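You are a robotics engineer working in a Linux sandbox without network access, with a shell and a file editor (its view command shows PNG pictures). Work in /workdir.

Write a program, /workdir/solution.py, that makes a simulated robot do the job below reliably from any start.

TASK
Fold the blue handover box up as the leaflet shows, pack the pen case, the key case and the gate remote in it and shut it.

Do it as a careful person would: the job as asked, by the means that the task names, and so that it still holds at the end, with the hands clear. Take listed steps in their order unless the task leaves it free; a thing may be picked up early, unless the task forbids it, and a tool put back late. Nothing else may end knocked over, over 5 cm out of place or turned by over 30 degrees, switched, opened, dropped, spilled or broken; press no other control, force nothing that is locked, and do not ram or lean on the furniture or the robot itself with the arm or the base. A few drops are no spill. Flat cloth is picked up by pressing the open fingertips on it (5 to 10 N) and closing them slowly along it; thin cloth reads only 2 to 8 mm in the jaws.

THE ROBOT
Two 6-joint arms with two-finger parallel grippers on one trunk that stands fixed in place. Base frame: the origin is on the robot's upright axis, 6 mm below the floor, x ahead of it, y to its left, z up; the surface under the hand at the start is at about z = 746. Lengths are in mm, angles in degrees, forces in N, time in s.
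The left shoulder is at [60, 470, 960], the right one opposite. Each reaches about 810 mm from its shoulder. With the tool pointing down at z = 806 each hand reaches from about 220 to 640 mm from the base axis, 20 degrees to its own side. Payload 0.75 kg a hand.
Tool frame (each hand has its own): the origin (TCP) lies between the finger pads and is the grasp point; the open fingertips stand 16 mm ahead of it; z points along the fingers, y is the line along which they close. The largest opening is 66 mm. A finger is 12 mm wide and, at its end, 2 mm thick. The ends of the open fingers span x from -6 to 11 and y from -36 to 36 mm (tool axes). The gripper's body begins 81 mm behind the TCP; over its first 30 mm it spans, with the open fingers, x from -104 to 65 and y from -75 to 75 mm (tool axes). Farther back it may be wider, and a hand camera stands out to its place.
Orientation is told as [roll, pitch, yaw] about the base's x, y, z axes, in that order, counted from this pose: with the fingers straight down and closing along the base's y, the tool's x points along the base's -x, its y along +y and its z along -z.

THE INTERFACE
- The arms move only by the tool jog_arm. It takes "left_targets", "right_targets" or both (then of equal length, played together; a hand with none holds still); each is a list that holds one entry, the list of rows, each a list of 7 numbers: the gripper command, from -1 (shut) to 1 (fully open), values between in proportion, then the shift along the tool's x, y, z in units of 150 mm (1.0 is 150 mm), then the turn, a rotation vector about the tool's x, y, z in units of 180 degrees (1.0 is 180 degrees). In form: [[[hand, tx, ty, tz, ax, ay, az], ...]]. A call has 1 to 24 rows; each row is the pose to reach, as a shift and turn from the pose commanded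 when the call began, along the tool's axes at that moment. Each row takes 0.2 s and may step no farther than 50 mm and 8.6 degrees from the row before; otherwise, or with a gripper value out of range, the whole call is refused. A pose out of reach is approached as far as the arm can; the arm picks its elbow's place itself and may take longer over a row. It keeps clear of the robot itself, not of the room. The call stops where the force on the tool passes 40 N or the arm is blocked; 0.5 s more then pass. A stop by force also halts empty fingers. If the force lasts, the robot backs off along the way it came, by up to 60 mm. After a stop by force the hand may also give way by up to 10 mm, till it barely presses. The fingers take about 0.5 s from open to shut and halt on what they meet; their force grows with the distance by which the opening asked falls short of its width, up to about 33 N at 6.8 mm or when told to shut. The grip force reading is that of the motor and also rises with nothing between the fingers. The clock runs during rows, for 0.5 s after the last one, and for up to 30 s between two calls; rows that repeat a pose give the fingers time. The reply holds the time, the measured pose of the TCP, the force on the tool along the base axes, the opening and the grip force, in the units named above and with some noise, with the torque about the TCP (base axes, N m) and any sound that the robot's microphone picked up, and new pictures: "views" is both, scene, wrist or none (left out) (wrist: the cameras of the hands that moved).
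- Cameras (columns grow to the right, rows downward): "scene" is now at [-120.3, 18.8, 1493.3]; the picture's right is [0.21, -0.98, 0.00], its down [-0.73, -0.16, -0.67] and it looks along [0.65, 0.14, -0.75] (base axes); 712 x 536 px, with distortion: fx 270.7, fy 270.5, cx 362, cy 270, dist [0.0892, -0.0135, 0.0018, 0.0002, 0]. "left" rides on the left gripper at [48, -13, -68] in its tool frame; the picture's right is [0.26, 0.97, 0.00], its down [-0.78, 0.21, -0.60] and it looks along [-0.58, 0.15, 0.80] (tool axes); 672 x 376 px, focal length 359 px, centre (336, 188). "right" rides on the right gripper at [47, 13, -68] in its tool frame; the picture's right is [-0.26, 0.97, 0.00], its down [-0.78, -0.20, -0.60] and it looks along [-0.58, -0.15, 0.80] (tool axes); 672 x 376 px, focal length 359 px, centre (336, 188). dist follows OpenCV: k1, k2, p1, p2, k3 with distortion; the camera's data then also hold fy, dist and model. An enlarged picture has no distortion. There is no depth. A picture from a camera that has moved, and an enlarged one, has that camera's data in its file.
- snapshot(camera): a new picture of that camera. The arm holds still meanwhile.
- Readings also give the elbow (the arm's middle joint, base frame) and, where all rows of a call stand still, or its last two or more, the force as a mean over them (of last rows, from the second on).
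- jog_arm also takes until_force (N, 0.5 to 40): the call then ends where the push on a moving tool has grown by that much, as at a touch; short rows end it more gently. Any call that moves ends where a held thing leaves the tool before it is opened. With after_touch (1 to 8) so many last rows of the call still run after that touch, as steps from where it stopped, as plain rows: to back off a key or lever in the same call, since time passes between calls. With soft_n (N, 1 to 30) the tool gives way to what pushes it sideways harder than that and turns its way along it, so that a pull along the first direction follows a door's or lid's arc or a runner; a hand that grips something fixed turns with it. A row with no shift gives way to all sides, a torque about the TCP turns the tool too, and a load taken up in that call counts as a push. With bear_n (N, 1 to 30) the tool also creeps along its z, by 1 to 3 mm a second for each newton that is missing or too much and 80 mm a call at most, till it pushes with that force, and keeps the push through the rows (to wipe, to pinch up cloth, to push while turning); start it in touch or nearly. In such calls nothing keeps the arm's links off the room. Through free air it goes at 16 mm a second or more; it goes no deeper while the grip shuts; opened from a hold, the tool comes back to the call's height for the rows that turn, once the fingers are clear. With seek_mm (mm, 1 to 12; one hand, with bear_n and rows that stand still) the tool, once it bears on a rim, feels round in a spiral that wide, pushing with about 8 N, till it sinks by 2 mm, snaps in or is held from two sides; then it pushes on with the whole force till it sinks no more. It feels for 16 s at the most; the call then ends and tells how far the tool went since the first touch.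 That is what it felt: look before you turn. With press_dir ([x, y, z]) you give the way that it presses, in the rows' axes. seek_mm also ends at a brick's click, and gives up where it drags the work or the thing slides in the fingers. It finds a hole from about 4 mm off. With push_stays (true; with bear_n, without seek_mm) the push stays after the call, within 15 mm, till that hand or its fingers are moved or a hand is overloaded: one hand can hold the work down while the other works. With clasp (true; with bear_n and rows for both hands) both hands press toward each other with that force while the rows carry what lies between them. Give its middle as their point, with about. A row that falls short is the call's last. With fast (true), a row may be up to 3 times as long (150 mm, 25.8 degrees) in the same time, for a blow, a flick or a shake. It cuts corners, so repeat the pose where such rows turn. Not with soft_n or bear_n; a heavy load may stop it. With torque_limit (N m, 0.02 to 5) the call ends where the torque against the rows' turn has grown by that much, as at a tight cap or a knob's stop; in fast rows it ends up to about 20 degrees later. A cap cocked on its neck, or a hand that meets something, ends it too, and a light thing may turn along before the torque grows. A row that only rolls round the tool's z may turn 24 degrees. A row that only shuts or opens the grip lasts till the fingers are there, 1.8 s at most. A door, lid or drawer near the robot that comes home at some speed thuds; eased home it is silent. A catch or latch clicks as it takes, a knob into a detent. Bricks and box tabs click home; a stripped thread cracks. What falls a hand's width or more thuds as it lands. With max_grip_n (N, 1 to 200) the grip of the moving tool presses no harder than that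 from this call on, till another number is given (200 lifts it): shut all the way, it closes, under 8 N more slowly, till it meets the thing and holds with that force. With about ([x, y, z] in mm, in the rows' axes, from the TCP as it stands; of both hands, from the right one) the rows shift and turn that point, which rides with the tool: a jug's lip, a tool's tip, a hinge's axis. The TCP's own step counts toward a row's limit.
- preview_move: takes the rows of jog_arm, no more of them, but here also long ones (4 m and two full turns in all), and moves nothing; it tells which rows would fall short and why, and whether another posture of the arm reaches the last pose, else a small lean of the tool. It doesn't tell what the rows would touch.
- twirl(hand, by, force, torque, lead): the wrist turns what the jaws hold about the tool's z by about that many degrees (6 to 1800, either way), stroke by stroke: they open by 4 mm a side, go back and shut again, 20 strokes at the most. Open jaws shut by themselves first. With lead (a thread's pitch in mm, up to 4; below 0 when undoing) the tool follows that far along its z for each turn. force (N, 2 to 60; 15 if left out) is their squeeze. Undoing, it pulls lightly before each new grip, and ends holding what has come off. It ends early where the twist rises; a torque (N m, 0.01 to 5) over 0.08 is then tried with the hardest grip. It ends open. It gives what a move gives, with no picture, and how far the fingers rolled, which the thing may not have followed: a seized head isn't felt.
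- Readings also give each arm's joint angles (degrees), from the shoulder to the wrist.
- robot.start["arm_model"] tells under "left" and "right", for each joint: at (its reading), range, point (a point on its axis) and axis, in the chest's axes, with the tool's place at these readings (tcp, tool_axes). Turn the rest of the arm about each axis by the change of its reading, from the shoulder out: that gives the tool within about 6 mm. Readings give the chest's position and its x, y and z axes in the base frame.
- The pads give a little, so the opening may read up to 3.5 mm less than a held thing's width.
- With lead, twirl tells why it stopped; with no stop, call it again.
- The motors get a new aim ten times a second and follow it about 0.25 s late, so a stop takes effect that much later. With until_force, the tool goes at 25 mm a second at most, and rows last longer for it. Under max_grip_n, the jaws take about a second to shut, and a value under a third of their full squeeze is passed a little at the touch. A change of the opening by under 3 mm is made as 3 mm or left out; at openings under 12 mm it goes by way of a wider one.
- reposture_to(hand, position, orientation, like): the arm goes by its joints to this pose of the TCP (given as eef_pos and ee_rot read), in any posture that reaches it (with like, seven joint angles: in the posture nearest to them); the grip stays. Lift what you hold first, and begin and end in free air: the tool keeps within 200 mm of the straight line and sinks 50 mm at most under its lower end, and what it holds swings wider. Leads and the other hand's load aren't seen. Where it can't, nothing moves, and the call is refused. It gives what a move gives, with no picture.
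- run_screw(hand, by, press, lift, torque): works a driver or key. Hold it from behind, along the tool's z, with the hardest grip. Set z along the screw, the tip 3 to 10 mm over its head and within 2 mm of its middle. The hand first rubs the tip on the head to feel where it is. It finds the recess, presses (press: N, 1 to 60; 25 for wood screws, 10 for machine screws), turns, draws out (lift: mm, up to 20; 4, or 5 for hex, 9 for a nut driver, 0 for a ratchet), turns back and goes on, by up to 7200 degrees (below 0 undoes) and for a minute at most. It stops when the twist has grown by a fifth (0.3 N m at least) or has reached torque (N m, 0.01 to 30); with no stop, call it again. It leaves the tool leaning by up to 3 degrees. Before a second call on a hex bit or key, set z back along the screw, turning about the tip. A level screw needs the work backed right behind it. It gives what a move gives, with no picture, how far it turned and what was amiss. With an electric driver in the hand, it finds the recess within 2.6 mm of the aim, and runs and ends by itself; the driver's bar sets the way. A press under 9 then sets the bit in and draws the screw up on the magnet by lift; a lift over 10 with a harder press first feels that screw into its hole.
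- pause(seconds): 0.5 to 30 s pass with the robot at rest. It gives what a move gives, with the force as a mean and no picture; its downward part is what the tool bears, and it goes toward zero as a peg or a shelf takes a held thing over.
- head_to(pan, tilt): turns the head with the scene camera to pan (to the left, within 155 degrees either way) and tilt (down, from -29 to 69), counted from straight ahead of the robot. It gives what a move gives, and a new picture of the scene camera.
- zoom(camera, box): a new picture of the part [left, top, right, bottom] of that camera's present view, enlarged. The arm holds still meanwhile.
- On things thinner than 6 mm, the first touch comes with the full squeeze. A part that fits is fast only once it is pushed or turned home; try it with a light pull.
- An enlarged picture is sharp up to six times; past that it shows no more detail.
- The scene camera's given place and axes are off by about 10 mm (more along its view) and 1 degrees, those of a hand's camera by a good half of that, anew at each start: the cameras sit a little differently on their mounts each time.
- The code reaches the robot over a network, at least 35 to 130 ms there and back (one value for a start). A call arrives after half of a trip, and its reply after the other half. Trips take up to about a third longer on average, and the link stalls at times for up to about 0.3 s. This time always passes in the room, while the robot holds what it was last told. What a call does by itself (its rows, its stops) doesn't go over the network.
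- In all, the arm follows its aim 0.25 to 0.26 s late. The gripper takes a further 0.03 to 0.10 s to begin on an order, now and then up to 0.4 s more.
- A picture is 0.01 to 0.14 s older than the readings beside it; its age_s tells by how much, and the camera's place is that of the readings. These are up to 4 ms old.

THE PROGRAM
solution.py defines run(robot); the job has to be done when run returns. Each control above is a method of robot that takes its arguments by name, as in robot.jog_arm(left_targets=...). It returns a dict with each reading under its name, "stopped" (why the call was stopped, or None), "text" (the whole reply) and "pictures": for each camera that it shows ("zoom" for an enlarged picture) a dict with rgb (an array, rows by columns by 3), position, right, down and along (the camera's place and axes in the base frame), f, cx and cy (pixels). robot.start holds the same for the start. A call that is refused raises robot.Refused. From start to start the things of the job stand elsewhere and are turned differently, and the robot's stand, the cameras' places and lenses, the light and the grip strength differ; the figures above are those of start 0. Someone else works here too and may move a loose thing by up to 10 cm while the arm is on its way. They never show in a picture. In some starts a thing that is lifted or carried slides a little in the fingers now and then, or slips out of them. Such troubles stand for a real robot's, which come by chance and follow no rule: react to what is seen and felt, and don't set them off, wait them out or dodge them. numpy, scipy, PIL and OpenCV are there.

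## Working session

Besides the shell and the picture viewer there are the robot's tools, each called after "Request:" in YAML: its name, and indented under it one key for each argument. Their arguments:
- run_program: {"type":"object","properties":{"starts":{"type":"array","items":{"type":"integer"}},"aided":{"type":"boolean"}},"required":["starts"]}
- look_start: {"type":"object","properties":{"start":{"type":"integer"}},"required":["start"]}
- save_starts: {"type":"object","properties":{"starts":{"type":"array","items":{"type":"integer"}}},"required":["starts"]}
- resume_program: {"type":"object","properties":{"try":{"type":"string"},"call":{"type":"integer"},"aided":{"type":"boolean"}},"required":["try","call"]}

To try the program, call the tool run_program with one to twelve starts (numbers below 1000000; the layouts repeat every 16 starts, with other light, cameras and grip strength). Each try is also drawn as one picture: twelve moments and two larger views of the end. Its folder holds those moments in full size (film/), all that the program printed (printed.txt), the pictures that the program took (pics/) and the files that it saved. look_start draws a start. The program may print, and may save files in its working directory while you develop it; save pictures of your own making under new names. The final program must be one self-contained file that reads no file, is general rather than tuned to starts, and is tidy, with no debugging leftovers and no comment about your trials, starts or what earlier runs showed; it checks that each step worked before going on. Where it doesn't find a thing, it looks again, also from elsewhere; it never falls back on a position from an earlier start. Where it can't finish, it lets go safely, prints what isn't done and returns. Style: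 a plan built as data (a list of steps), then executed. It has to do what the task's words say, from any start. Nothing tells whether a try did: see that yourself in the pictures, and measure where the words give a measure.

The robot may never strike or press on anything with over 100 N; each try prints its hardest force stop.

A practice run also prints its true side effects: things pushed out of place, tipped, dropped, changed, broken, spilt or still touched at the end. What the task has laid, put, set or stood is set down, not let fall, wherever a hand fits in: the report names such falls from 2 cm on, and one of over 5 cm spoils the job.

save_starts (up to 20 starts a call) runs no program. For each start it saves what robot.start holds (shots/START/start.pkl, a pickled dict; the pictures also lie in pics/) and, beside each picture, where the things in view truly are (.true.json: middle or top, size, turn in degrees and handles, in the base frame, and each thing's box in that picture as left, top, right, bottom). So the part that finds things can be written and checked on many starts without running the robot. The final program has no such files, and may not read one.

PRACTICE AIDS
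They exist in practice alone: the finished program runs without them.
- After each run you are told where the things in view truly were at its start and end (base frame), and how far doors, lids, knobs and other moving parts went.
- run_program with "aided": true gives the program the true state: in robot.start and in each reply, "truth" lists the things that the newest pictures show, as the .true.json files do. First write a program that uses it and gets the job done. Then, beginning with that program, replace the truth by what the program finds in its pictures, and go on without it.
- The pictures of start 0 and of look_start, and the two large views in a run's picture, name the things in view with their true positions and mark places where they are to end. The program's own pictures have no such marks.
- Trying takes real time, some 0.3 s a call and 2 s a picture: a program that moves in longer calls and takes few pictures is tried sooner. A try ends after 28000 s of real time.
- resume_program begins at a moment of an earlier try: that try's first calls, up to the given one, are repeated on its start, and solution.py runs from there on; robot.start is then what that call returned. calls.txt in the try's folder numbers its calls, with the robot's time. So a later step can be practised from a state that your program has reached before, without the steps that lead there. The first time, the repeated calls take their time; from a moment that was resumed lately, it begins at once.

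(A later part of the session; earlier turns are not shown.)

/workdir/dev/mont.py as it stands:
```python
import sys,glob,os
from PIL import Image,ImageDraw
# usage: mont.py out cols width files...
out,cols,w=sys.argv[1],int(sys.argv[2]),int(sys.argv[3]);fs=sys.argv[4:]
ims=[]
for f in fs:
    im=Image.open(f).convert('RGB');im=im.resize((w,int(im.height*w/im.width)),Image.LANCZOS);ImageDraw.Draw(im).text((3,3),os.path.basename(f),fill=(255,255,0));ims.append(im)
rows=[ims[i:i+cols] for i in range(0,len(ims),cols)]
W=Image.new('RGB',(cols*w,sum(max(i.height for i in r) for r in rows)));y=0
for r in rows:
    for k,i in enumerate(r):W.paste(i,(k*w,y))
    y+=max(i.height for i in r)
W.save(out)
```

```bash
cd /workdir && ls && wc -l src/*.py dev/*.py && cat src/a_geom.py src/b_arm.py
```

```text
__pycache__
dev
pics
runs
shots
solution.py
src
start0
  101 src/a_geom.py
  299 src/b_arm.py
  132 src/c_box.py
  143 src/d_vision.py
  122 src/e_cell.py
  139 src/f_fold.py
  101 dev/dbg.py
   20 dev/exp.py
   30 dev/exp_anchor.py
   31 dev/exp_back.py
   27 dev/exp_couple.py
   30 dev/exp_front.py
   29 dev/exp_lift.py
   20 dev/exp_roll.py
   55 dev/fingerfit.py
   66 dev/flatfit.py
   36 dev/kinfit.py
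   50 dev/lib0.py
   19 dev/maps.py
   13 dev/mont.py
   11 dev/off.py
   16 dev/rect.py
   15 dev/servo.py
   20 dev/sub.py
 1525 total
import itertools
import re

import cv2
import numpy as np
from scipy.optimize import least_squares
from scipy.spatial import ConvexHull
from scipy.spatial.transform import Rotation

# ---------------------------------------------------------------- poses

X, Y, Z = np.eye(3)
TOOL_DOWN = np.diag([-1.0, 1.0, -1.0])


def vec(*values):
    return np.array(values, float)


def norm(v):
    return float(np.linalg.norm(v))


def unit(v):
    v = np.asarray(v, float)
    return v / (np.linalg.norm(v, axis=-1, keepdims=True) + 1e-12)


def sin(degrees):
    return np.sin(np.radians(degrees))


def cos(degrees):
    return np.cos(np.radians(degrees))


def wrap(degrees, period=360.0):
    return (degrees + period / 2) % period - period / 2


def heading(v):
    return float(np.degrees(np.arctan2(v[1], v[0])))


def spin(rotvec):
    """Rotation matrix of a rotation vector in degrees."""
    return cv2.Rodrigues(np.radians(np.asarray(rotvec, float)))[0]


def rotvec_of(R):
    return Rotation.from_matrix(R[:3, :3]).as_rotvec(degrees=True)


def pose(R=np.eye(3), p=(0, 0, 0)):
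    T = np.eye(4)
    T[:3, :3], T[:3, 3] = R, p
    return T


def shift(p):
    return pose(p=p)


def inverse(T):
    return pose(T[:3, :3].T, -T[:3, :3].T @ T[:3, 3])


def apply(T, points):
    return np.asarray(points, float) @ T[:3, :3].T + T[:3, 3]


def about(point, axis, degrees):
    """Turn about the line through point along axis."""
    R = spin(np.asarray(axis, float) * degrees)
    return pose(R, point - R @ point)


def small_pose(v):
    """Pose from a shift in mm and a rotation vector in degrees."""
    return pose(spin(v[3:]), v[:3])


def pose_vector(T):
    return np.concatenate([T[:3, 3], rotvec_of(T)])


def blend(A, B, share):
    return A @ small_pose(pose_vector(inverse(A) @ B) * share)


def tool_axes(along, closing):
    """Tool orientation with the fingers along one direction and the jaws closing along another."""
    z = unit(along)
    y = unit(closing - z * np.dot(closing, z))
    return np.stack([np.cross(y, z), y, z], axis=1)


def squared(axes):
    """The rotation matrix nearest to rounded axes."""
    u, _, v = np.linalg.svd(axes)
    return u @ v


# ---------------------------------------------------------------- arms

class Trouble(Exception):
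    """A step did not work."""


OPEN = 66.0
TIP = vec(4.7, 0.0, 16.0)
JOINT_LOW = vec(-170, -100, 24, -170, 12, -170)
JOINT_HIGH = vec(170, 67, 170, 170, 122, 170)
# A joint rests short of its command by these weights of [weight, way, way * |load|], in degrees.
LAG_GUESS = np.array([[0, 0.15, 0], [-0.155, 0.25, 0.08], [-0.13, 0.15, 0.13],
                      [-0.3, 0.15, 0], [-0.3, 0.25, 0], [0, 0.2, 0]])
LAG_DOUBT = np.array([[0.01, 0.03, 0.01], [0.04, 0.1, 0.03], [0.05, 0.1, 0.04],
                      [0.2, 0.04, 0.05], [0.2, 0.04, 0.05], [0.01, 0.04, 0.01]])
# Degrees by which each joint gives under one newton metre.
GIVE = vec(0.95, 0.216, 0.22, 3.0, 0.7, 3.0)
# The robot stops at a force reading of 40 N, which includes the joints' friction.
FORCE_CEILING = 32.0


def fingertip(finger, opening):
    """End of one finger's pad (finger is +1 or -1, or 0 for the middle) in the tool frame."""
    return TIP + Y * finger * opening / 2


def tool_at(point, R, finger=0, opening=0.0):
    """Tool pose with orientation R that puts a fingertip at point."""
    return pose(R, point - R @ fingertip(finger, opening))


def sections(*slices):
    """Corners of a solid that is given as slices of (z, x range, y range)."""
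    return np.array([(x, y, z) for z, xs, ys in slices for x in xs for y in ys], float)


# A finger, with y counted from its pad; then the rail, the body and the cameras of a hand.
FINGER = sections((16, (-0.25, 9.73), (0.03, 1.72)), (-16, (-11.58, 16.12), (3.07, 15.6)),
                  (-46, (-23, 23), (6, 23)), (-72, (-23, 23), (8.5, 26)))
BODY = [sections((-72, (-22, 22), (-75, 75)), (-100, (-22, 22), (-75, 75))),
        sections((-90, (-40, 40), (-40, 40)), (-230, (-40, 40), (-40, 40))),
        sections((-100, (-106, -30), (-23, 23)), (-145, (-106, -30), (-23, 23))),
        sections((-64, (40, 69), (-26, 0)), (-92, (40, 69), (-26, 0)))]
FINGER_PLANES, BODY_PLANES = ConvexHull(FINGER).equations, [ConvexHull(part).equations for part in BODY]


class Goal:
    """A tool pose and opening, and the force that one of the fingertips is to exert there."""

    def __init__(self, T, opening, force=(0, 0, 0), finger=0):
        self.T, self.opening = T, opening
        self.wrench = np.concatenate([force, np.cross(T[:3, :3] @ fingertip(finger, opening), force)])


class Arm:
    """One arm: its kinematics, the errors of its readings, and the lag of its soft joints."""

    def __init__(self, robot, side):
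        self.robot, self.side, self.partner = robot, side, None
        model = robot.start["arm_model"][side]
        points = np.array(model["point"]) + robot.start["chest position"]
        self.shoulder = points[1]
        upper = points[3] - points[1]
        self.upper = norm(upper)
        self.crook = heading(vec(upper[2], upper @ unit(np.cross(model["axis"][1], Z)))) - model["at"][1]
        self.fore = norm(points[5] - points[3])
        self.hand = norm(np.subtract(model["tcp"], model["point"][5]))
        self.offsets, self.base = np.zeros(6), np.zeros(3)
        self.reply = robot.start
        self.command = pose(squared(np.transpose(model["tool_axes"])), np.add(model["tcp"], robot.start["chest position"]))
        self.mount = inverse(self.command) @ camera_pose(robot.start["pictures"][side])
        self.signs = np.sign((self.links(self.angles(self.command))[1] * np.delete(model["axis"], 2, axis=0)).sum(1))
        self.aim = self.joints()
        self.way, self.lead, self.trim, self.wrench = np.zeros((4, 6))
        self.grip, self.astray = OPEN, True
        self.lag = LAG_GUESS.copy()
        self.lag_cov = np.array([np.diag(d ** 2) for d in LAG_DOUBT])

    def links(self, q):
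        """Points and axes of the joints, and the tool pose, as the motors reckon them."""
        turn = spin(Z * q[0])
        elbow = self.shoulder + turn @ spin(Y * (q[1] + self.crook)) @ Z * self.upper
        fore = turn @ spin(Y * (q[1] + q[2])) @ spin(Z * q[3])
        wrist = elbow + fore[:, 2] * self.fore
        R = fore @ spin(Y * q[4]) @ spin(Z * q[5])
        points = np.array([self.shoulder, self.shoulder, elbow, wrist, wrist, wrist])
        axes = np.array([Z, turn[:, 1], turn[:, 1], fore[:, 2], fore[:, 1], R[:, 2]])
        return points, axes, pose(R, wrist + R[:, 2] * self.hand)

    def angles(self, T):
        """Inverse of links."""
        reach = T[:3, 3] - T[:3, 2] * self.hand - self.shoulder
        bend = (reach @ reach - self.upper ** 2 - self.fore ** 2) / (2 * self.upper * self.fore)
        bend = np.degrees(np.arccos(np.clip(bend, -1, 1)))
        lean = (heading(vec(reach[2], norm(reach[:2])))
                - heading(vec(self.upper + self.fore * cos(bend), self.fore * sin(bend))))
        W = (spin(Z * heading(reach)) @ spin(Y * (lean + bend))).T @ T[:3, :3]
        return vec(heading(reach), lean - self.crook, bend + self.crook, heading(W[:, 2]),
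                   heading(vec(W[2, 2], norm(W[:2, 2]))), heading(vec(-W[2, 0], W[2, 1])))

    def load(self, q):
        """Rough torque of the arm's own weight on each joint, in N m."""
        points, axes, T = self.links(q)
        weights = [(1, 7.8, 0.3 * points[1] + 0.7 * points[2]), (2, 7.2, 0.38 * points[2] + 0.62 * points[3]),
                   (5, 7.2, apply(T, (-8, 0, -108)))]
        torque = np.zeros(6)
        for last, newtons, centre in weights:
            torque[:last + 1] += (np.cross(centre - points, -Z * newtons) * axes).sum(1)[:last + 1] / 1000
        return torque

    def joints(self):
        """The joint readings, made finer by the reading of the tool's place."""
        q = self.signs * np.delete(self.reply[self.side + "_joint angles"], 2)
        points, axes, T = self.links(q)
        J = np.radians(np.cross(axes, T[:3, 3] - points))
        return q + J @ np.linalg.solve(J.T @ J + 6 * np.eye(3), self.reply[self.side + "_eef_pos"] - T[:3, 3])

    def reposture(self, T):
        """Go to a pose by the joints; afterwards the commanded pose is known exactly."""
        turn = Rotation.from_matrix(T[:3, :3] @ TOOL_DOWN).as_euler("xyz", degrees=True)
        self.hear(self.robot.reposture_to(hand=self.side, position=T[:3, 3].tolist(), orientation=turn.tolist()))
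        self.command, self.aim = T, self.joints()
        self.way, self.trim, self.wrench = np.zeros((3, 6))
        self.lead, self.astray = self.angles(T) - self.aim, False

    def true_pose(self, q):
        return shift(self.base) @ self.links(q + self.offsets)[2]

    def solve(self, T):
        return self.angles(shift(-self.base) @ T) - self.offsets

    def margin(self, T):
        """Degrees by which the joints stay inside their range at this pose."""
        q = self.solve(T)
        return min((q - JOINT_LOW).min(), (JOINT_HIGH - q).min())

    def clearance(self, points, T, opening):
        """How far the hand stays from these points at this pose."""
        local = apply(inverse(T), points) * (1, np.sign(self.shoulder[1]), 1)
        beside = np.column_stack([local[:, 0], np.abs(local[:, 1]) - opening / 2, local[:, 2]])
        return min((p @ planes[:, :3].T + planes[:, 3]).max(1).min(initial=99.0)
                   for p, planes in [(beside, FINGER_PLANES)] + [(local, planes) for planes in BODY_PLANES])

    @property
    def tool(self):
        return self.true_pose(self.joints())

    @property
    def target(self):
        return self.true_pose(self.aim)

    @property
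    def opening(self):
        return self.reply[self.side + "_opening"]

    @property
    def force(self):
        return np.array(self.reply[self.side + "_contact_force"])

    def tip(self, finger=0):
        return apply(self.tool, fingertip(finger, self.opening))

    def lag_terms(self, q, effort=0.0):
        weight = self.load(q)
        return np.stack([weight, self.way, self.way * np.abs(weight - effort)], axis=1)

    def learn_lag(self):
        """Refine the lag model from where a move through free air came to rest."""
        q = self.joints()
        terms, lags = self.lag_terms(q), self.angles(self.command) - q
        for j in np.flatnonzero(np.abs(self.way) > 0.99):
            gain = self.lag_cov[j] @ terms[j] / (terms[j] @ self.lag_cov[j] @ terms[j] + 0.12 ** 2)
            self.lag[j] += gain * np.clip(lags[j] - self.lag[j] @ terms[j], -0.6, 0.6)
            self.lag_cov[j] -= np.outer(gain, terms[j] @ self.lag_cov[j])

    def steps_along(self, goals, pace, turn):
        """Joint angles, opening and wrench, row by row, along straight lines through goals."""
        steps, T, grip, wrench = [], self.target, self.grip, self.wrench
        for goal in goals:
            if self.margin(goal.T) < -4:
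                raise Trouble(f"the {self.side} arm cannot reach its next pose")
            move = pose_vector(inverse(T) @ goal.T)
            count = max(1, int(np.ceil(max(norm(move[:3]) / pace, norm(move[3:]) / turn))))
            for share in np.arange(1, count + 1) / count:
                steps.append((self.solve(blend(T, goal.T, share)), grip + (goal.opening - grip) * share,
                              wrench + (goal.wrench - wrench) * share))
            T, grip, wrench = goal.T, goal.opening, goal.wrench
        return steps

    def advance(self, step):
        """Move the commanded pose on by a row, ahead of the joints by their lag and give. Returns the lead still owed."""
        q, self.grip, self.wrench = step
        self.way, self.aim = np.clip(self.way + (q - self.aim) / 0.08, -1, 1), q
        points, axes, T = self.links(q)
        levers = np.hstack([np.cross(axes, T[:3, 3] - points), axes]) / 1000
        effort = levers @ self.wrench
        lags = self.lag * self.lag_terms(q, effort)
        friction = lags[:, 1:].sum(1)
        felt = np.linalg.lstsq(levers, friction / GIVE, rcond=0.01)[0][:3]
        share = max([0.0] + [s for s in np.linspace(0, 1, 11) if norm(self.wrench[:3] + s * felt) < FORCE_CEILING])
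        lead = lags[:, 0] + share * friction + GIVE * effort + self.trim
        self.lead = self.lead + (lead - self.lead) / max(1.0, np.abs(lead - self.lead).max() / 0.8)
        self.command = self.links(q + self.lead)[2]
        return np.abs(lead - self.lead).max()

    def recover(self):
        """After a stop, reckon the commanded pose from the force on the tool."""
        self.aim, self.astray = self.joints(), True
        self.way, self.trim, self.wrench = np.zeros((3, 6))
        points, axes, T = self.links(self.aim)
        effort = -np.cross(axes, T[:3, 3] - points) @ self.force / 1000 - axes @ self.reply[self.side + "_torque"]
        self.lead = (self.lag[:, 0] * self.load(self.aim) + GIVE * effort) * (1, 1, 1, 0, 0, 0)
        self.command = self.links(self.aim + self.lead)[2]

    def resume(self):
        """Take up again the push that a stop of the other arm has cancelled."""
        step = self.aim, self.grip, self.wrench
        self.recover()
        if step[2].any():
            self.play([step] * 2)

    def hear(self, reply):
        self.reply = self.partner.reply = reply

    def hold(self, seconds):
        self.hear(self.robot.pause(seconds=seconds))

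    def play(self, steps, **options):
        """Run steps. Returns False if the robot stopped short; card that merely leaves the jaws does not count."""
        steps = list(steps)
        while steps:
            rows, sent, origin = [], [], inverse(self.command)
            length = 24 if len(steps) > 32 or len(steps) < 23 else len(steps) - 9
            while steps and len(rows) < length:
                sent.append(steps[0])
                if self.advance(steps[0]) < 0.01 or len(steps) > 1:
                    steps.pop(0)
                move = pose_vector(origin @ self.command)
                rows.append([float(np.clip(2 * self.grip / OPEN - 1, -1, 1)), *(move[:3] / 150).tolist(), *(move[3:] / 180).tolist()])
            self.hear(self.robot.jog_arm(**{self.side + "_targets": [rows]}, **options))
            servo_log(self, options)  #DEV
            if self.reply["stopped"] or "commanded pose" in self.reply["text"]:
                self.recover()
                self.partner.resume()
                slip = re.search(r"row (\d+).*left the tool", self.reply["text"])
                if not slip:
                    return False
                steps = sent[min(int(slip[1]), len(sent)) - 1:] + steps
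        return True

    def follow(self, goals, pace=8.0, turn=4.0, **options):
        return self.play(self.steps_along(goals, pace, turn), **options)

    def move(self, T, opening=None, pace=8.0, turn=4.0, **options):
        return self.follow([Goal(T, self.grip if opening is None else opening)], pace, turn, **options)

    def jaws(self, opening, rows=2, **options):
        return self.play([(self.aim, opening, self.wrench)] * rows, **options)

    def swing(self, goal, opening, height):
        """Go to goal through free air, with the fingertips at this height or more on the way."""
        def raised(T):
            T = shift(Z * max(0.0, height + 25 - T[2, 3])) @ T
            reach = T[:3, 3] - T[:3, 2] * self.hand - self.shoulder
            return shift(-unit(reach * (1, 1, 0)) * 1.1 * max(0.0, norm(reach) - self.upper - self.fore + 6)) @ T

        start, end = raised(self.target), raised(goal)
        self.trim, self.wrench = np.zeros((2, 6))
        if self.astray:
            self.move(start, pace=15)
            self.reposture(shift(Z * 15) @ self.command)
        steps = self.steps_along([Goal(start, self.grip)], 25, 6)
        q0, q1 = self.solve(start), self.solve(end)
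        fine = [self.true_pose(q0 + (q1 - q0) * share) for share in np.linspace(0, 1, 21)]
        moves = [pose_vector(inverse(a) @ b) for a, b in zip(fine, fine[1:])]
        count = 1 + int(20 * max(max(norm(m[:3]) / 36, norm(m[3:]) / 6.5) for m in moves))
        for share in np.arange(1, count + 1) / count:
            T = raised(self.true_pose(q0 + (q1 - q0) * share))
            steps.append((self.solve(T), self.grip + (opening - self.grip) * share, self.wrench))
        count = 2 + int((end[2, 3] - goal[2, 3]) / 16)
        steps += [(self.solve(blend(end, goal, sin(90 * share))), opening, self.wrench) for share in np.arange(1, count + 1) / count]
        if self.margin(goal) < -4 or not self.play(steps + steps[-1:]):
            raise Trouble(f"the {self.side} arm did not get to its next pose")
        self.learn_lag()

    def settle(self, within=1.5, tries=4):
        """Lean on the command till the tool is within so many millimetres of its target."""
        for _ in range(tries):
            miss = pose_vector(inverse(self.target) @ self.tool)
            print('   settle', self.side, miss) if VERBOSE else 0  #DEV
            if norm(miss[:3]) < within and norm(miss[3:]) < within / 2:
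                return
            short = self.aim - self.joints()
            against = short * self.way < -0.08
            self.way = np.where(against, np.sign(short) * 0.5, self.way)
            self.trim = self.trim + np.where(against, 0, np.clip(short, -2, 2))
            self.jaws(self.grip, rows=1)
```

```bash
cd /workdir && cat src/c_box.py src/f_fold.py dev/dbg.py dev/mk.sh dev/show.sh
```

```text
# ---------------------------------------------------------------- the box
# Box frame: origin in the middle of the floor panel, y toward the lid, z up.

CARD = 3.0
SIDE_X, WALL_Y, EAR_Y, WING_X = 94.0, 79.0, 75.5, 89.7
SIDE_H, WALL_H, TOP_W, INNER_H, LID_L, WING_H, FLAP_H = 50.8, 51.5, 6.7, 48.6, 147.9, 42.8, 42.8


def mirrored(half):
    return half + [(-x, y) for x, y in reversed(half)]


def blank_panels():
    """name: (parent, a point on the crease, the crease's axis, outline), all on the flat blank."""
    panels = {
        "floor": (None, None, None, mirrored([(94, -79), (94, 79)])),
        "front": ("floor", (0, -79), -X, mirrored([(95.7, -130.5), (95.7, -79)])),
        "top": ("front", (0, -130.5), -X, mirrored([(90.8, -137.2), (91, -130.5)])),
        "inner": ("top", (0, -137.2), -X, mirrored([(33.8, -185.8), (36.2, -188.8), (67.3, -188.8),
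                                                    (69.4, -185.8), (88.2, -185.8), (90.8, -137.2)])),
        "back": ("floor", (0, 79), X, mirrored([(94.3, 79), (94.3, 130.5)])),
        "lid": ("back", (0, 130.5), X, mirrored([(90, 130.5), (90, 278.4)])),
        "flap": ("lid", (0, 278.4), X, mirrored([(84.9, 278.4), (73.2, 321.2)])),
    }
    for s in (-1, 1):
        def outline(*points):
            return [(s * x, y) for x, y in points][::s]

        panels["side", s] = ("floor", (s * SIDE_X, 0), -s * Y, outline((94, -75.7), (144.8, -75.7), (144.8, 75.7), (94, 75.7)))
        panels["front ear", s] = (("side", s), (0, -EAR_Y), -X,
                                  outline((97, -75.5), (97, -135.5), (133, -135.5), (142.9, -115.3), (142.9, -75.5)))
        panels["back ear", s] = (("side", s), (0, EAR_Y), X,
                                 outline((142.9, 75.5), (142.9, 114.2), (133, 134), (97, 134), (97, 75.5)))
        panels["wing", s] = ("lid", (s * WING_X, 0), -s * Y,
                             outline((90, 136.6), (98, 138.4), (106.2, 143.8), (114.5, 152.6), (122.9, 165.1),
                                     (132.5, 183.3), (132.5, 254.9), (90, 271.6)))
    return panels


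PANELS = blank_panels()
NAMES = list(PANELS)
OUTLINES = [np.array(p[3], np.float32) for p in PANELS.values()]
SLOTS = [np.array([(s * 33.5, -74.9), (s * 33.5, -70.3), (s * 70, -70.3), (s * 70, -74.9)][::s], np.float32) for s in (-1, 1)]


def panel_map():
    """Which panel lies at each half millimetre of the flat blank (-1 for none)."""
    chart = np.full((1200, 800), -1, np.int32)
    for index, outline in list(enumerate(OUTLINES)) + [(-1, slot) for slot in SLOTS]:
        cv2.fillPoly(chart, [np.round((outline + 200) * 2).astype(np.int32)], index)
    return chart


PANEL_MAP = panel_map()


def panel_at(points):
    cells = np.clip(np.round((points[..., :2] + 200) * 2), 0, (799, 1199)).astype(int)
    return PANEL_MAP[cells[..., 1], cells[..., 0]]


def cut_edges():
    """Samples along the cut edges of the blank: panel, place, and outward direction."""
    samples = []
    for index, outline in list(enumerate(OUTLINES)) + [(0, slot) for slot in SLOTS]:
        for a, b in zip(outline, np.roll(outline, -1, axis=0)):
            count = int(norm(b - a) / 3)
            out = unit(vec(b[1] - a[1], a[0] - b[0]))
            for share in (np.arange(count) + 0.5) / max(count, 1):
                point = a + (b - a) * share
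                if panel_at(point + out) < 0:
                    samples.append((index, *point, 0, *out, 0))
    samples = np.array(samples)
    return samples[:, 0].astype(int), samples[:, 1:4], samples[:, 4:]


EDGE_PANEL, EDGE_POINT, EDGE_OUT = cut_edges()


def face_points(outline):
    """Points all over a panel, its rim included."""
    rim = [np.linspace(a, b, 2 + int(norm(b - a) / 3)) for a, b in zip(outline, np.roll(outline, -1, axis=0))]
    grid = np.mgrid[-150:150:4, -190:324:4].reshape(2, -1).T.astype(float)
    inside = grid[[cv2.pointPolygonTest(outline, tuple(point), False) > 0 for point in grid]]
    return np.pad(np.vstack(rim + [inside]), ((0, 0), (0, 1)))


FACE_POINTS = [face_points(outline) for outline in OUTLINES]


def carried_by(name):
    """Indices of the panels that move with this panel's crease."""
    return [NAMES.index(name)] + [i for child in NAMES if PANELS[child][0] == name for i in carried_by(child)]


class Box:
    """Pose of the box and the angles of its creases."""

    def __init__(self, T, folds=None):
        self.T = T
        self.folds = dict(folds or dict.fromkeys(NAMES[1:], 0.0))

    def folded(self, changes):
        return Box(self.T, {**self.folds, **changes})

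    def at(self, x, y, z):
        return apply(self.T, (x, y, z))

    def frames(self):
        """For each panel, the pose that takes flat blank coordinates to the room."""
        frames = {"floor": self.T}
        for name in NAMES[1:]:
            parent, point, axis, _ = PANELS[name]
            frames[name] = frames[parent] @ about(vec(*point, 0), axis, self.folds[name])
        return frames

    def raised_points(self, without=()):
        """Points all over the card that stands up from the table."""
        points = np.vstack([apply(T, face) for (name, T), face in zip(self.frames().items(), FACE_POINTS) if name not in without])
        return points[points[:, 2] > self.T[2, 3] + 2.5]

    def cast(self, eye, rays):
        """First panel that each ray from eye meets (-1 for none), and how many ray lengths away."""
        panel, depth = np.full(len(rays), -1), np.full(len(rays), np.inf)
        for index, T in enumerate(self.frames().values()):
            origin, way = apply(inverse(T), eye), rays @ T[:3, :3]
            along = (np.sign(origin[2]) * CARD / 2 - origin[2]) / (way[:, 2] + 1e-9)
            hit = (along > 0) & (along < depth) & (panel_at(origin + way * along[:, None]) == index)
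            panel[hit], depth[hit] = index, along[hit]
        return panel, depth


# ---------------------------------------------------------------- folding

PRESS = 29.0


class Stance:
    """A way to hold the hand over a crease, with the jaws across it.

    The frame has x from the crease toward its parent panel, y along the crease and z up."""

    def __init__(self, frame, pitch=0.0, inner=1, twist=0.0):
        self.frame, self.pitch, self.inner, self.twist = frame, pitch, inner, twist

    def pose(self, x, z, roll, opening):
        """Tool pose with the inner fingertip at x, z and the hand rolled over toward the parent panel."""
        R = spin(Y * roll) @ spin(X * (self.pitch + self.twist * roll)) @ tool_axes(-Z, X * self.inner)
        low_corner = 5 * R[:, 0] * np.sign(np.round(R[2, 0], 2))
        return self.frame @ tool_at(vec(x, 0, z + 1.7 * max(0.0, sin(roll))) + low_corner, R, self.inner, opening)

    def path(self, *keys, drag=0.0):
        """Goals through keys of (x, z, roll, opening, press), close enough to follow in straight lines."""
        goals, way = [], self.frame[:3, :3] @ vec(drag, 0, -1)
        for a, b in zip(keys, keys[1:]):
            count = 1 + int(np.abs(np.subtract(b, a)).max() / 3.01)
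            goals += [Goal(self.pose(*key[:4]), key[3], way * key[4], self.inner) for key in np.linspace(a, b, count + 1)[1:]]
        return goals

    def tip(self, arm):
        return apply(inverse(self.frame), arm.tip(self.inner))

    def roll(self, arm):
        closing = self.frame[:3, :3].T @ arm.tool[:3, 1] * self.inner
        return heading(vec(closing[0], -closing[2]))


def crease_frame(box, name, along=0.0):
    """Frame on the inner face of the parent panel at this panel's crease."""
    parent, point, axis, _ = PANELS[name]
    return box.frames()[parent] @ pose(np.stack([np.cross(axis, Z), axis, Z], axis=1), vec(*point, CARD / 2) + np.abs(axis) * along)


def squeezing(goals, opening):
    """The same goals with the jaws told to close further than the card lets them."""
    for goal in goals:
        goal.opening = opening
    return goals


def straddle(cell, arm, stance, x, dip, wide, height=8):
    """Set the inner fingertip down on the parent panel, with the other finger beyond the panel's edge."""
    above = stance.pose(x, height, dip, wide)
    if norm(pose_vector(inverse(above) @ arm.target)) < 25 and not arm.astray:
        arm.move(above, wide)
    else:
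        arm.swing(above, wide, cell.table + 90)
    arm.settle(1.5)
    arm.follow(stance.path((x, height, dip, wide, 0), (x, 4, dip, wide, 0), (x, 2, dip, wide, 0), (x, 0, dip, wide, 0), (x, 0, dip, wide, 18)))
    stance.frame = stance.frame @ shift(Z * np.clip(stance.tip(arm)[2], -3, 3))
    note(cell, f'pressed {stance.roll(arm):.1f}', arm, stance.inner)  #DEV


def pinch_up(cell, arm, stance, span, flat, roll, turn, wait):
    """Press the parent panel with one finger, pinch the panel's edge with the other and roll it up."""
    x, dip = min(5.0, (OPEN - span) * 0.4), -115 / span * flat
    wide = min(OPEN, span + x + 8)
    straddle(cell, arm, stance, x, dip, wide)
    N=lambda t:note(cell, f'{t} {stance.roll(arm):.1f}', arm, stance.inner)  #DEV
    dip += np.clip(dip - stance.roll(arm), -1, 2)
    arm.follow(stance.path((x, 0, dip, wide, 18), (x, 0, dip, wide, PRESS))
               + squeezing(stance.path((x, 0, dip, wide, PRESS), (x, 0, dip, span + x, PRESS)), span - 3.5), max_grip_n=15)
    N('pinched')  #DEV
    arm.follow(squeezing(stance.path((x, 0, dip, arm.opening, PRESS), (x, 0, roll, arm.opening, PRESS - roll / 6), drag=0.12), arm.grip), turn=turn)
    arm.hold(wait)
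    N('held')  #DEV
    arm.follow(stance.path((x, 0, roll, arm.opening, 20), (x, 0, roll, arm.opening, 8), (x, 0, roll - 9, wide, 2), (x, 3, 0, wide, 0), (x, 8, 0, wide, 0)))


def crease_over(cell, arm, stance, x, start, wide, tight, roll=46):
    """With the inner fingertip on the parent panel, close the jaws on the raised panel and bend it past upright."""
    straddle(cell, arm, stance, x, start, wide)
    arm.follow(stance.path((x, 0, start, wide, 15), (x, 0, start, tight, 15)), max_grip_n=200)
    note(cell, 'shut', arm, stance.inner)  #DEV
    arm.follow(stance.path((x, 0, start, tight, 15), (x, 0, roll, tight, 10)), turn=2.5)
    arm.hold(9)
    note(cell, f'over {stance.roll(arm):.1f}', arm, stance.inner, 's')  #DEV
    arm.follow(stance.path((x, 0, roll, tight, 10), (x, 0, 0, tight + x, 3), (x, 0, -3, tight + x + 18, 0), (x + 4, 12, -3, tight + x + 22, 0)))
    arm.move(shift(Z * 60) @ arm.target, pace=12)


def roomiest(arm, choices, poses_of):
    """The choice whose poses leave the joints most room, and then lie nearest."""
    def merit(choice):
        poses = poses_of(choice)
        return min(20, *(arm.margin(T) for T in poses)) - 0.01 * np.abs(arm.solve(poses[0]) - arm.aim).sum()

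    return max(choices, key=merit)


def sweep_ear(cell, arm, name, most):
    """Stand one finger on the floor, and close and turn the jaws so that the other one brings the ear to it."""
    rest, card, others = cell.box.folds[name], cell.box.raised_points(), cell.box.raised_points([name])
    hinge = vec(name[1] * SIDE_X, PANELS[name][1][1], CARD / 2)
    along, inward = -Y * np.sign(hinge[1]), -X * name[1]

    def stance(angle, end, radius, finger):
        closing, anchor = along * sin(angle) + inward * cos(angle), hinge + radius * (inward * sin(end) - along * cos(end))
        return Stance(cell.box.T @ pose(np.stack([closing, np.cross(Z, closing), Z], axis=1), anchor), inner=finger)

    def merit(plan):
        start, end, radius, finger = plan
        poses = [stance(angle, *plan[1:]).pose(0, 0, 4, OPEN) for angle in (start, end)]
        from_hinge = radius * cos(end - rest) + OPEN * sin(start - rest)
        room = min(7, arm.clearance(card, poses[0], OPEN)) + min(0, arm.clearance(others, poses[1] @ shift(Y * finger * 31.5), 3)) / 8
        return (min(end, rest + 95) + 12 * room + 2 * min(15, *map(arm.margin, poses))
                - 3 * max(0, abs(from_hinge - 30) - 12) + 0.3 * radius - 0.01 * np.abs(arm.solve(poses[0]) - arm.aim).sum())

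    start, *plan = max(itertools.product(rest + np.arange(0, 30, 7), range(most, 69, -10), (40, 45, 50), (1, -1)), key=merit)
    first = stance(start, *plan)
    print('ear plan', start, plan, arm.clearance(card, first.pose(0, 0, 4, OPEN), OPEN))  #DEV
    straddle(cell, arm, first, 0, 4, OPEN, height=62)
    hinge[2] = apply(inverse(cell.box.T), first.frame[:3, 3])[2]
    sweep = [(stance(angle, *plan).pose(0, 0, 4, wide), wide) for angle, wide in np.linspace((start, OPEN), (plan[0], 3), 19)]
    arm.follow([Goal(T, wide, -Z * 18, first.inner) for T, wide in sweep], max_grip_n=200)
    arm.hold(8)
    note(cell, 'swept', arm, first.inner)  #DEV
    arm.follow([Goal(T, wide, -Z * 8, first.inner) for T, wide in sweep[::-1][:15]], turn=6)
    arm.move(shift(Z * 65) @ arm.target, pace=12)


def stroke(cell, arm, stance, x, keys, wait=8):
    """With the inner fingertip pressed on the parent panel, go through keys of (roll, opening) and back."""
    straddle(cell, arm, stance, x, *keys[0], height=55)
    arm.follow(stance.path(*[(x, 0, *key, 18) for key in keys]), turn=2.5, max_grip_n=200)
    arm.hold(wait)
    note(cell, f'over {stance.roll(arm):.1f}', arm, stance.inner)  #DEV
    arm.follow(stance.path(*[(x, 0, *key, 6) for key in keys[::-1]], (x, 3, *keys[0], 0)))
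    arm.move(shift(Z * 65) @ arm.target, pace=12)
import sys,pickle,time,glob
np.set_printoptions(suppress=True,linewidth=220,precision=1)
TN={'left side':('side',-1),'right side':('side',1),'left front ear':('front ear',-1),'right front ear':('front ear',1),'left back ear':('back ear',-1),'right back ear':('back ear',1),'front wall':'front','wall top':'top','inner wall':'inner','back wall':'back','lid':'lid','lid flap':'flap','left lid wing':('wing',-1),'right lid wing':('wing',1)}
SH={('side',-1):'L',('side',1):'R',('front ear',-1):'LF',('front ear',1):'RF',('back ear',-1):'LB',('back ear',1):'RB','front':'F','top':'T','inner':'I','back':'B','lid':'lid','flap':'flap',('wing',-1):'LW',('wing',1):'RW'}
VERBOSE=0
class Spy:
    """Development wrapper: logs extra reply text, keeps the newest truth."""
    def __init__(s,robot):
        s._r=robot;s.start=robot.start;s.Refused=robot.Refused;s.n=0;s.folds={};s.seen={};s.box=None;s.clock=0;s.things={};s._truth(robot.start)
        sys.stdout=open('log.txt','w',buffering=1)
    def _truth(s,r):
        if r.get('truth'):
            s.seen={TN[t['name'][18:]]:t['now'] for t in r['truth'] if t['name'][18:] in TN};s.folds.update(s.seen)
            s.things.update({t['name']:t for t in r['truth']});s.box=s.things.get('blue handover box')
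    def __getattr__(s,k):
        def f(**kw):
            r=getattr(s._r,k)(**kw);s.n+=1;s._truth(r);s.clock=r.get('clock',s.clock)
            if k in('jog_arm','reposture_to','pause'):
                for l in r['text'].split('\n'):
                    if not l.startswith(('left_','right_','chest','head','clock','left joints','right joints','stops so far')):print('  TXT',s.n,l[:260])
            return r
        return f
    def tr(s,all=False):
        if not s.box:return ''
        old=s.__dict__.setdefault('old',{});ks=[k for k in SH if k in s.folds and (all or abs(s.folds[k]-old.get(k,0))>.9)];old.update({k:s.folds[k] for k in ks})
        return f"box{[int(v) for v in s.box['centre']]},{s.box['yaw']:.0f},t{s.box['tilt']} "+' '.join(f"{SH[k]}{'=' if k in s.seen else '~'}{s.folds[k]:.1f}" for k in ks)
def note(cell,tag,arm=None,finger=0,pic=None):
    r=cell.robot;arm=arm or cell.left;B=inverse(cell.box.T)
    if pic and 'w' in pic: draw(cell,cell.hand_view(arm),tag)
    if pic and 's' in pic: draw(cell,cell.close_up(apply(cell.box.T,[(x,y,z) for x in(-130,130) for y in ((-140,140) if 'l' not in pic else (-100,300)) for z in (0,70 if 'h' not in pic else 200)])),tag)
    if pic and 'o' in pic:
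        o=cell.left if arm is cell.right else cell.right;v=View(r.start['pictures'].get(o.side) or dict(rgb=np.zeros((2,2,3)),f=359,cx=336,cy=188),o.tool@o.mount);c=v.project(arm.tip(-finger));k=70
        draw(cell,View(r.zoom(camera=o.side,box=[int(v) for v in np.clip([c[0]-k,c[1]-k*.6,c[0]+k,c[1]+k*.6],0,[672,376]*2)])['pictures']['zoom'],v.T),tag)
    print(f'[{r.n} {r.clock:.0f}s] {tag}','tip',apply(B,arm.tip(finger)),'F',B[:3,:3]@arm.force,'w',arm.opening,arm.reply[arm.side+'_finger_force'],r.tr())
def save(cell,tag):
    r=cell.robot;cell.robot=cell.left.robot=cell.right.robot=cell.left.partner=cell.right.partner=None
    d={k:v for k,v in cell.__dict__.items() if k not in('left','right','box')}
    pickle.dump((d,cell.left.__dict__,cell.right.__dict__,cell.box.__dict__,r.n,r.folds),open(f'state_{tag}.pkl','wb'));cell.robot=cell.left.robot=cell.right.robot=r;cell.left.partner,cell.right.partner=cell.right,cell.left
    print(f'SAVED {tag} at call {r.n}')
def load(robot,path):
    d,l,r,b,n,f=pickle.load(open('/workdir/runs/'+path,'rb'));cell=Cell.__new__(Cell);cell.__dict__.update(d)
    cell.left=Arm.__new__(Arm);cell.right=Arm.__new__(Arm);cell.box=Box.__new__(Box)
    cell.left.__dict__.update(l);cell.right.__dict__.update(r);cell.box.__dict__.update(b)
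    cell.robot=cell.left.robot=cell.right.robot=robot;robot.n=n;robot.folds={**f,**robot.folds};cell.left.partner,cell.right.partner=cell.right,cell.left
    if 'left_eef_pos' in robot.start:cell.left.hear(robot.start)
    for m in(cell.left,cell.right):
        if not hasattr(m,'lead'):m.lag=LAG_GUESS.copy();m.lag_cov=np.array([np.diag(d**2) for d in LAG_DOUBT]);m.trim,m.wrench=np.zeros((2,6));m.lead=m.angles(m.command)-m.aim
        if not hasattr(m,'astray'):m.astray=True;m.lag=LAG_GUESS.copy();m.lag_cov=np.array([np.diag(d**2) for d in LAG_DOUBT])
    return cell
def resight(cell):
    v=cell.close_up(apply(cell.box.T,EDGE_POINT));v.T=inverse(cell.box.T)@cell.head_pose
    if fit_camera(v) is None: print('resight failed');return
    T=cell.head_pose@inverse(v.T);ray=T[:3,3]-cell.head_pose[:3,3];T[:3,3]+=ray*(cell.box.T[2,3]-T[2,3])/ray[2];cell.box.T=level(T)
def bye(cell):
    for a in(cell.left,cell.right):
        if a.target[2,3]<cell.table+250: a.move(shift(Z*60)@a.target,pace=20);cell.park(a)
    cell.robot.head_to(pan=120,tilt=0)

def draw(cell,view,tag,box=None):
    import os;os.makedirs('my',exist_ok=True);r=cell.robot;box=box or cell.box
    name=f"my/{r.n:03d}_{tag.replace(' ','_')}";pickle.dump((view.picture,view.T,box.T,box.folds,r.folds,r.box,[(a.tool,a.opening,a.joints()) for a in(cell.left,cell.right)]),open(name+'.pkl','wb'))
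    im=np.ascontiguousarray(view.picture['rgb'][...,::-1])
    for T,o in zip(box.frames().values(),OUTLINES):
        for a,b in zip(o,np.roll(o,-1,0)):
            n=int(norm(b-a)/5)+2
            for p in view.project(apply(T,np.c_[np.linspace(a,b,n),np.full(n,1.5)])):
                if np.abs(p).max()<2000:cv2.circle(im,(int(p[0]*8),int(p[1]*8)),4,(0,255,255),-1,cv2.LINE_AA,3)
    cv2.imwrite(name+'.png',im)
def servo_log(a,options):
    with open('servo.pkl','ab') as f:
        q=a.joints();P,A,T=a.links(q);F=a.force;M=np.array(a.reply[a.side+'_torque'])
        pickle.dump(dict(n=a.robot.n,side=a.side,cmd=a.angles(a.command),q=q,aim=a.aim,way=a.way,load=a.load(q),tau=np.cross(A,T[:3,3]-P)@F/1000+A@M,F=F,M=M,opt=options,stopped=a.reply['stopped']),f)
def experiment(f):
    def run(robot):
        robot=Spy(robot)
        try: f(robot)
        except Exception:
            import traceback;print(traceback.format_exc()[-700:])
        robot.head_to(pan=120,tilt=0)
    return run
def true_box(things,folds):
    """Box from truth (pivots and centre), in the true base frame."""
    b=things['blue handover box'];P=[(None,vec(0,0,0),b['centre'])]
    for t in things.values():
        k=TN.get(t['name'][18:])
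        if k in('front','back','top','inner','lid','flap') or k and k[0]=='side':P.append((PANELS[k][0],vec(*PANELS[k][1],0),t['pivot']))
        if k:P.append((k,vec(*(OUTLINES[NAMES.index(k)].min(0)+OUTLINES[NAMES.index(k)].max(0))/2,0),t['centre']))
    mk=lambda x:Box(pose(spin(Z*x[3]),x[:3])).folded(folds)
    def f(x):
        F=mk(x).frames();return np.concatenate([apply(F[k or 'floor'],p)-q for k,p,q in P]+[[x[3]-b['yaw']]])
    return mk(least_squares(f,[*b['centre'],b['yaw']],loss='soft_l1',f_scale=.5).x)
def sync(cell,show=True):
    r=cell.robot;r.things={};r.snapshot(camera='scene');tb=true_box(r.things,r.folds)
    if not hasattr(cell,'W'):cell.W=cell.box.T@inverse(tb.T)
    T=cell.W@tb.T;T[2,3]=cell.box.T[2,3];cell.box=Box(T,tb.folds)
    if show:print(f'[{r.n}] sync',r.tr())
def seeo(cell,arm,tag,finger=0):
    draw(cell,cell.hand_view(cell.left if arm is cell.right else cell.right),tag);note(cell,tag,arm,finger)
def fti(cell,tag,arm):
    f=cell.robot.folds;F,T,I=f['front'],f['top'],f['inner'];y=-79-51.5*cos(F)-6.7*cos(F+T)-52.4*cos(F+T+I);z=51.5*sin(F)+6.7*sin(F+T)+52.4*sin(F+T+I);B=inverse(cell.box.T)
    print(f'[{cell.robot.n}] {tag} F{F} T{T} I{I} tab {y:.1f} {z:.1f} S',f['side',-1],'E',f['front ear',-1],'tip',apply(B,arm.tip(0)),B[:3,:3]@arm.force,'w',arm.opening,arm.reply[arm.side+'_finger_force'],[k for k in arm.reply if 'sound' in k or 'hear' in k])
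#!/bin/bash
# dev/mk.sh < experiment  : solution.py = src + dbg + experiment
cd /workdir; cat > dev/exp.py; cat src/*.py dev/dbg.py dev/exp.py > solution.py; python3 -m py_compile solution.py
#!/bin/bash
# dev/show.sh [cols width sedrange] : log + montage of last run's pictures -> pics/m.png
cd /workdir; D=${D:-$(ls -d runs/* | tail -1)}; echo $D; cut -c1-230 $D/log.txt | tail -${N:-60}
[ -n "$1" ] && [ -d $D/my ] && python3 dev/mont.py pics/m.png $1 $2 $(ls $D/my/*.png | tail -$3)
true
```

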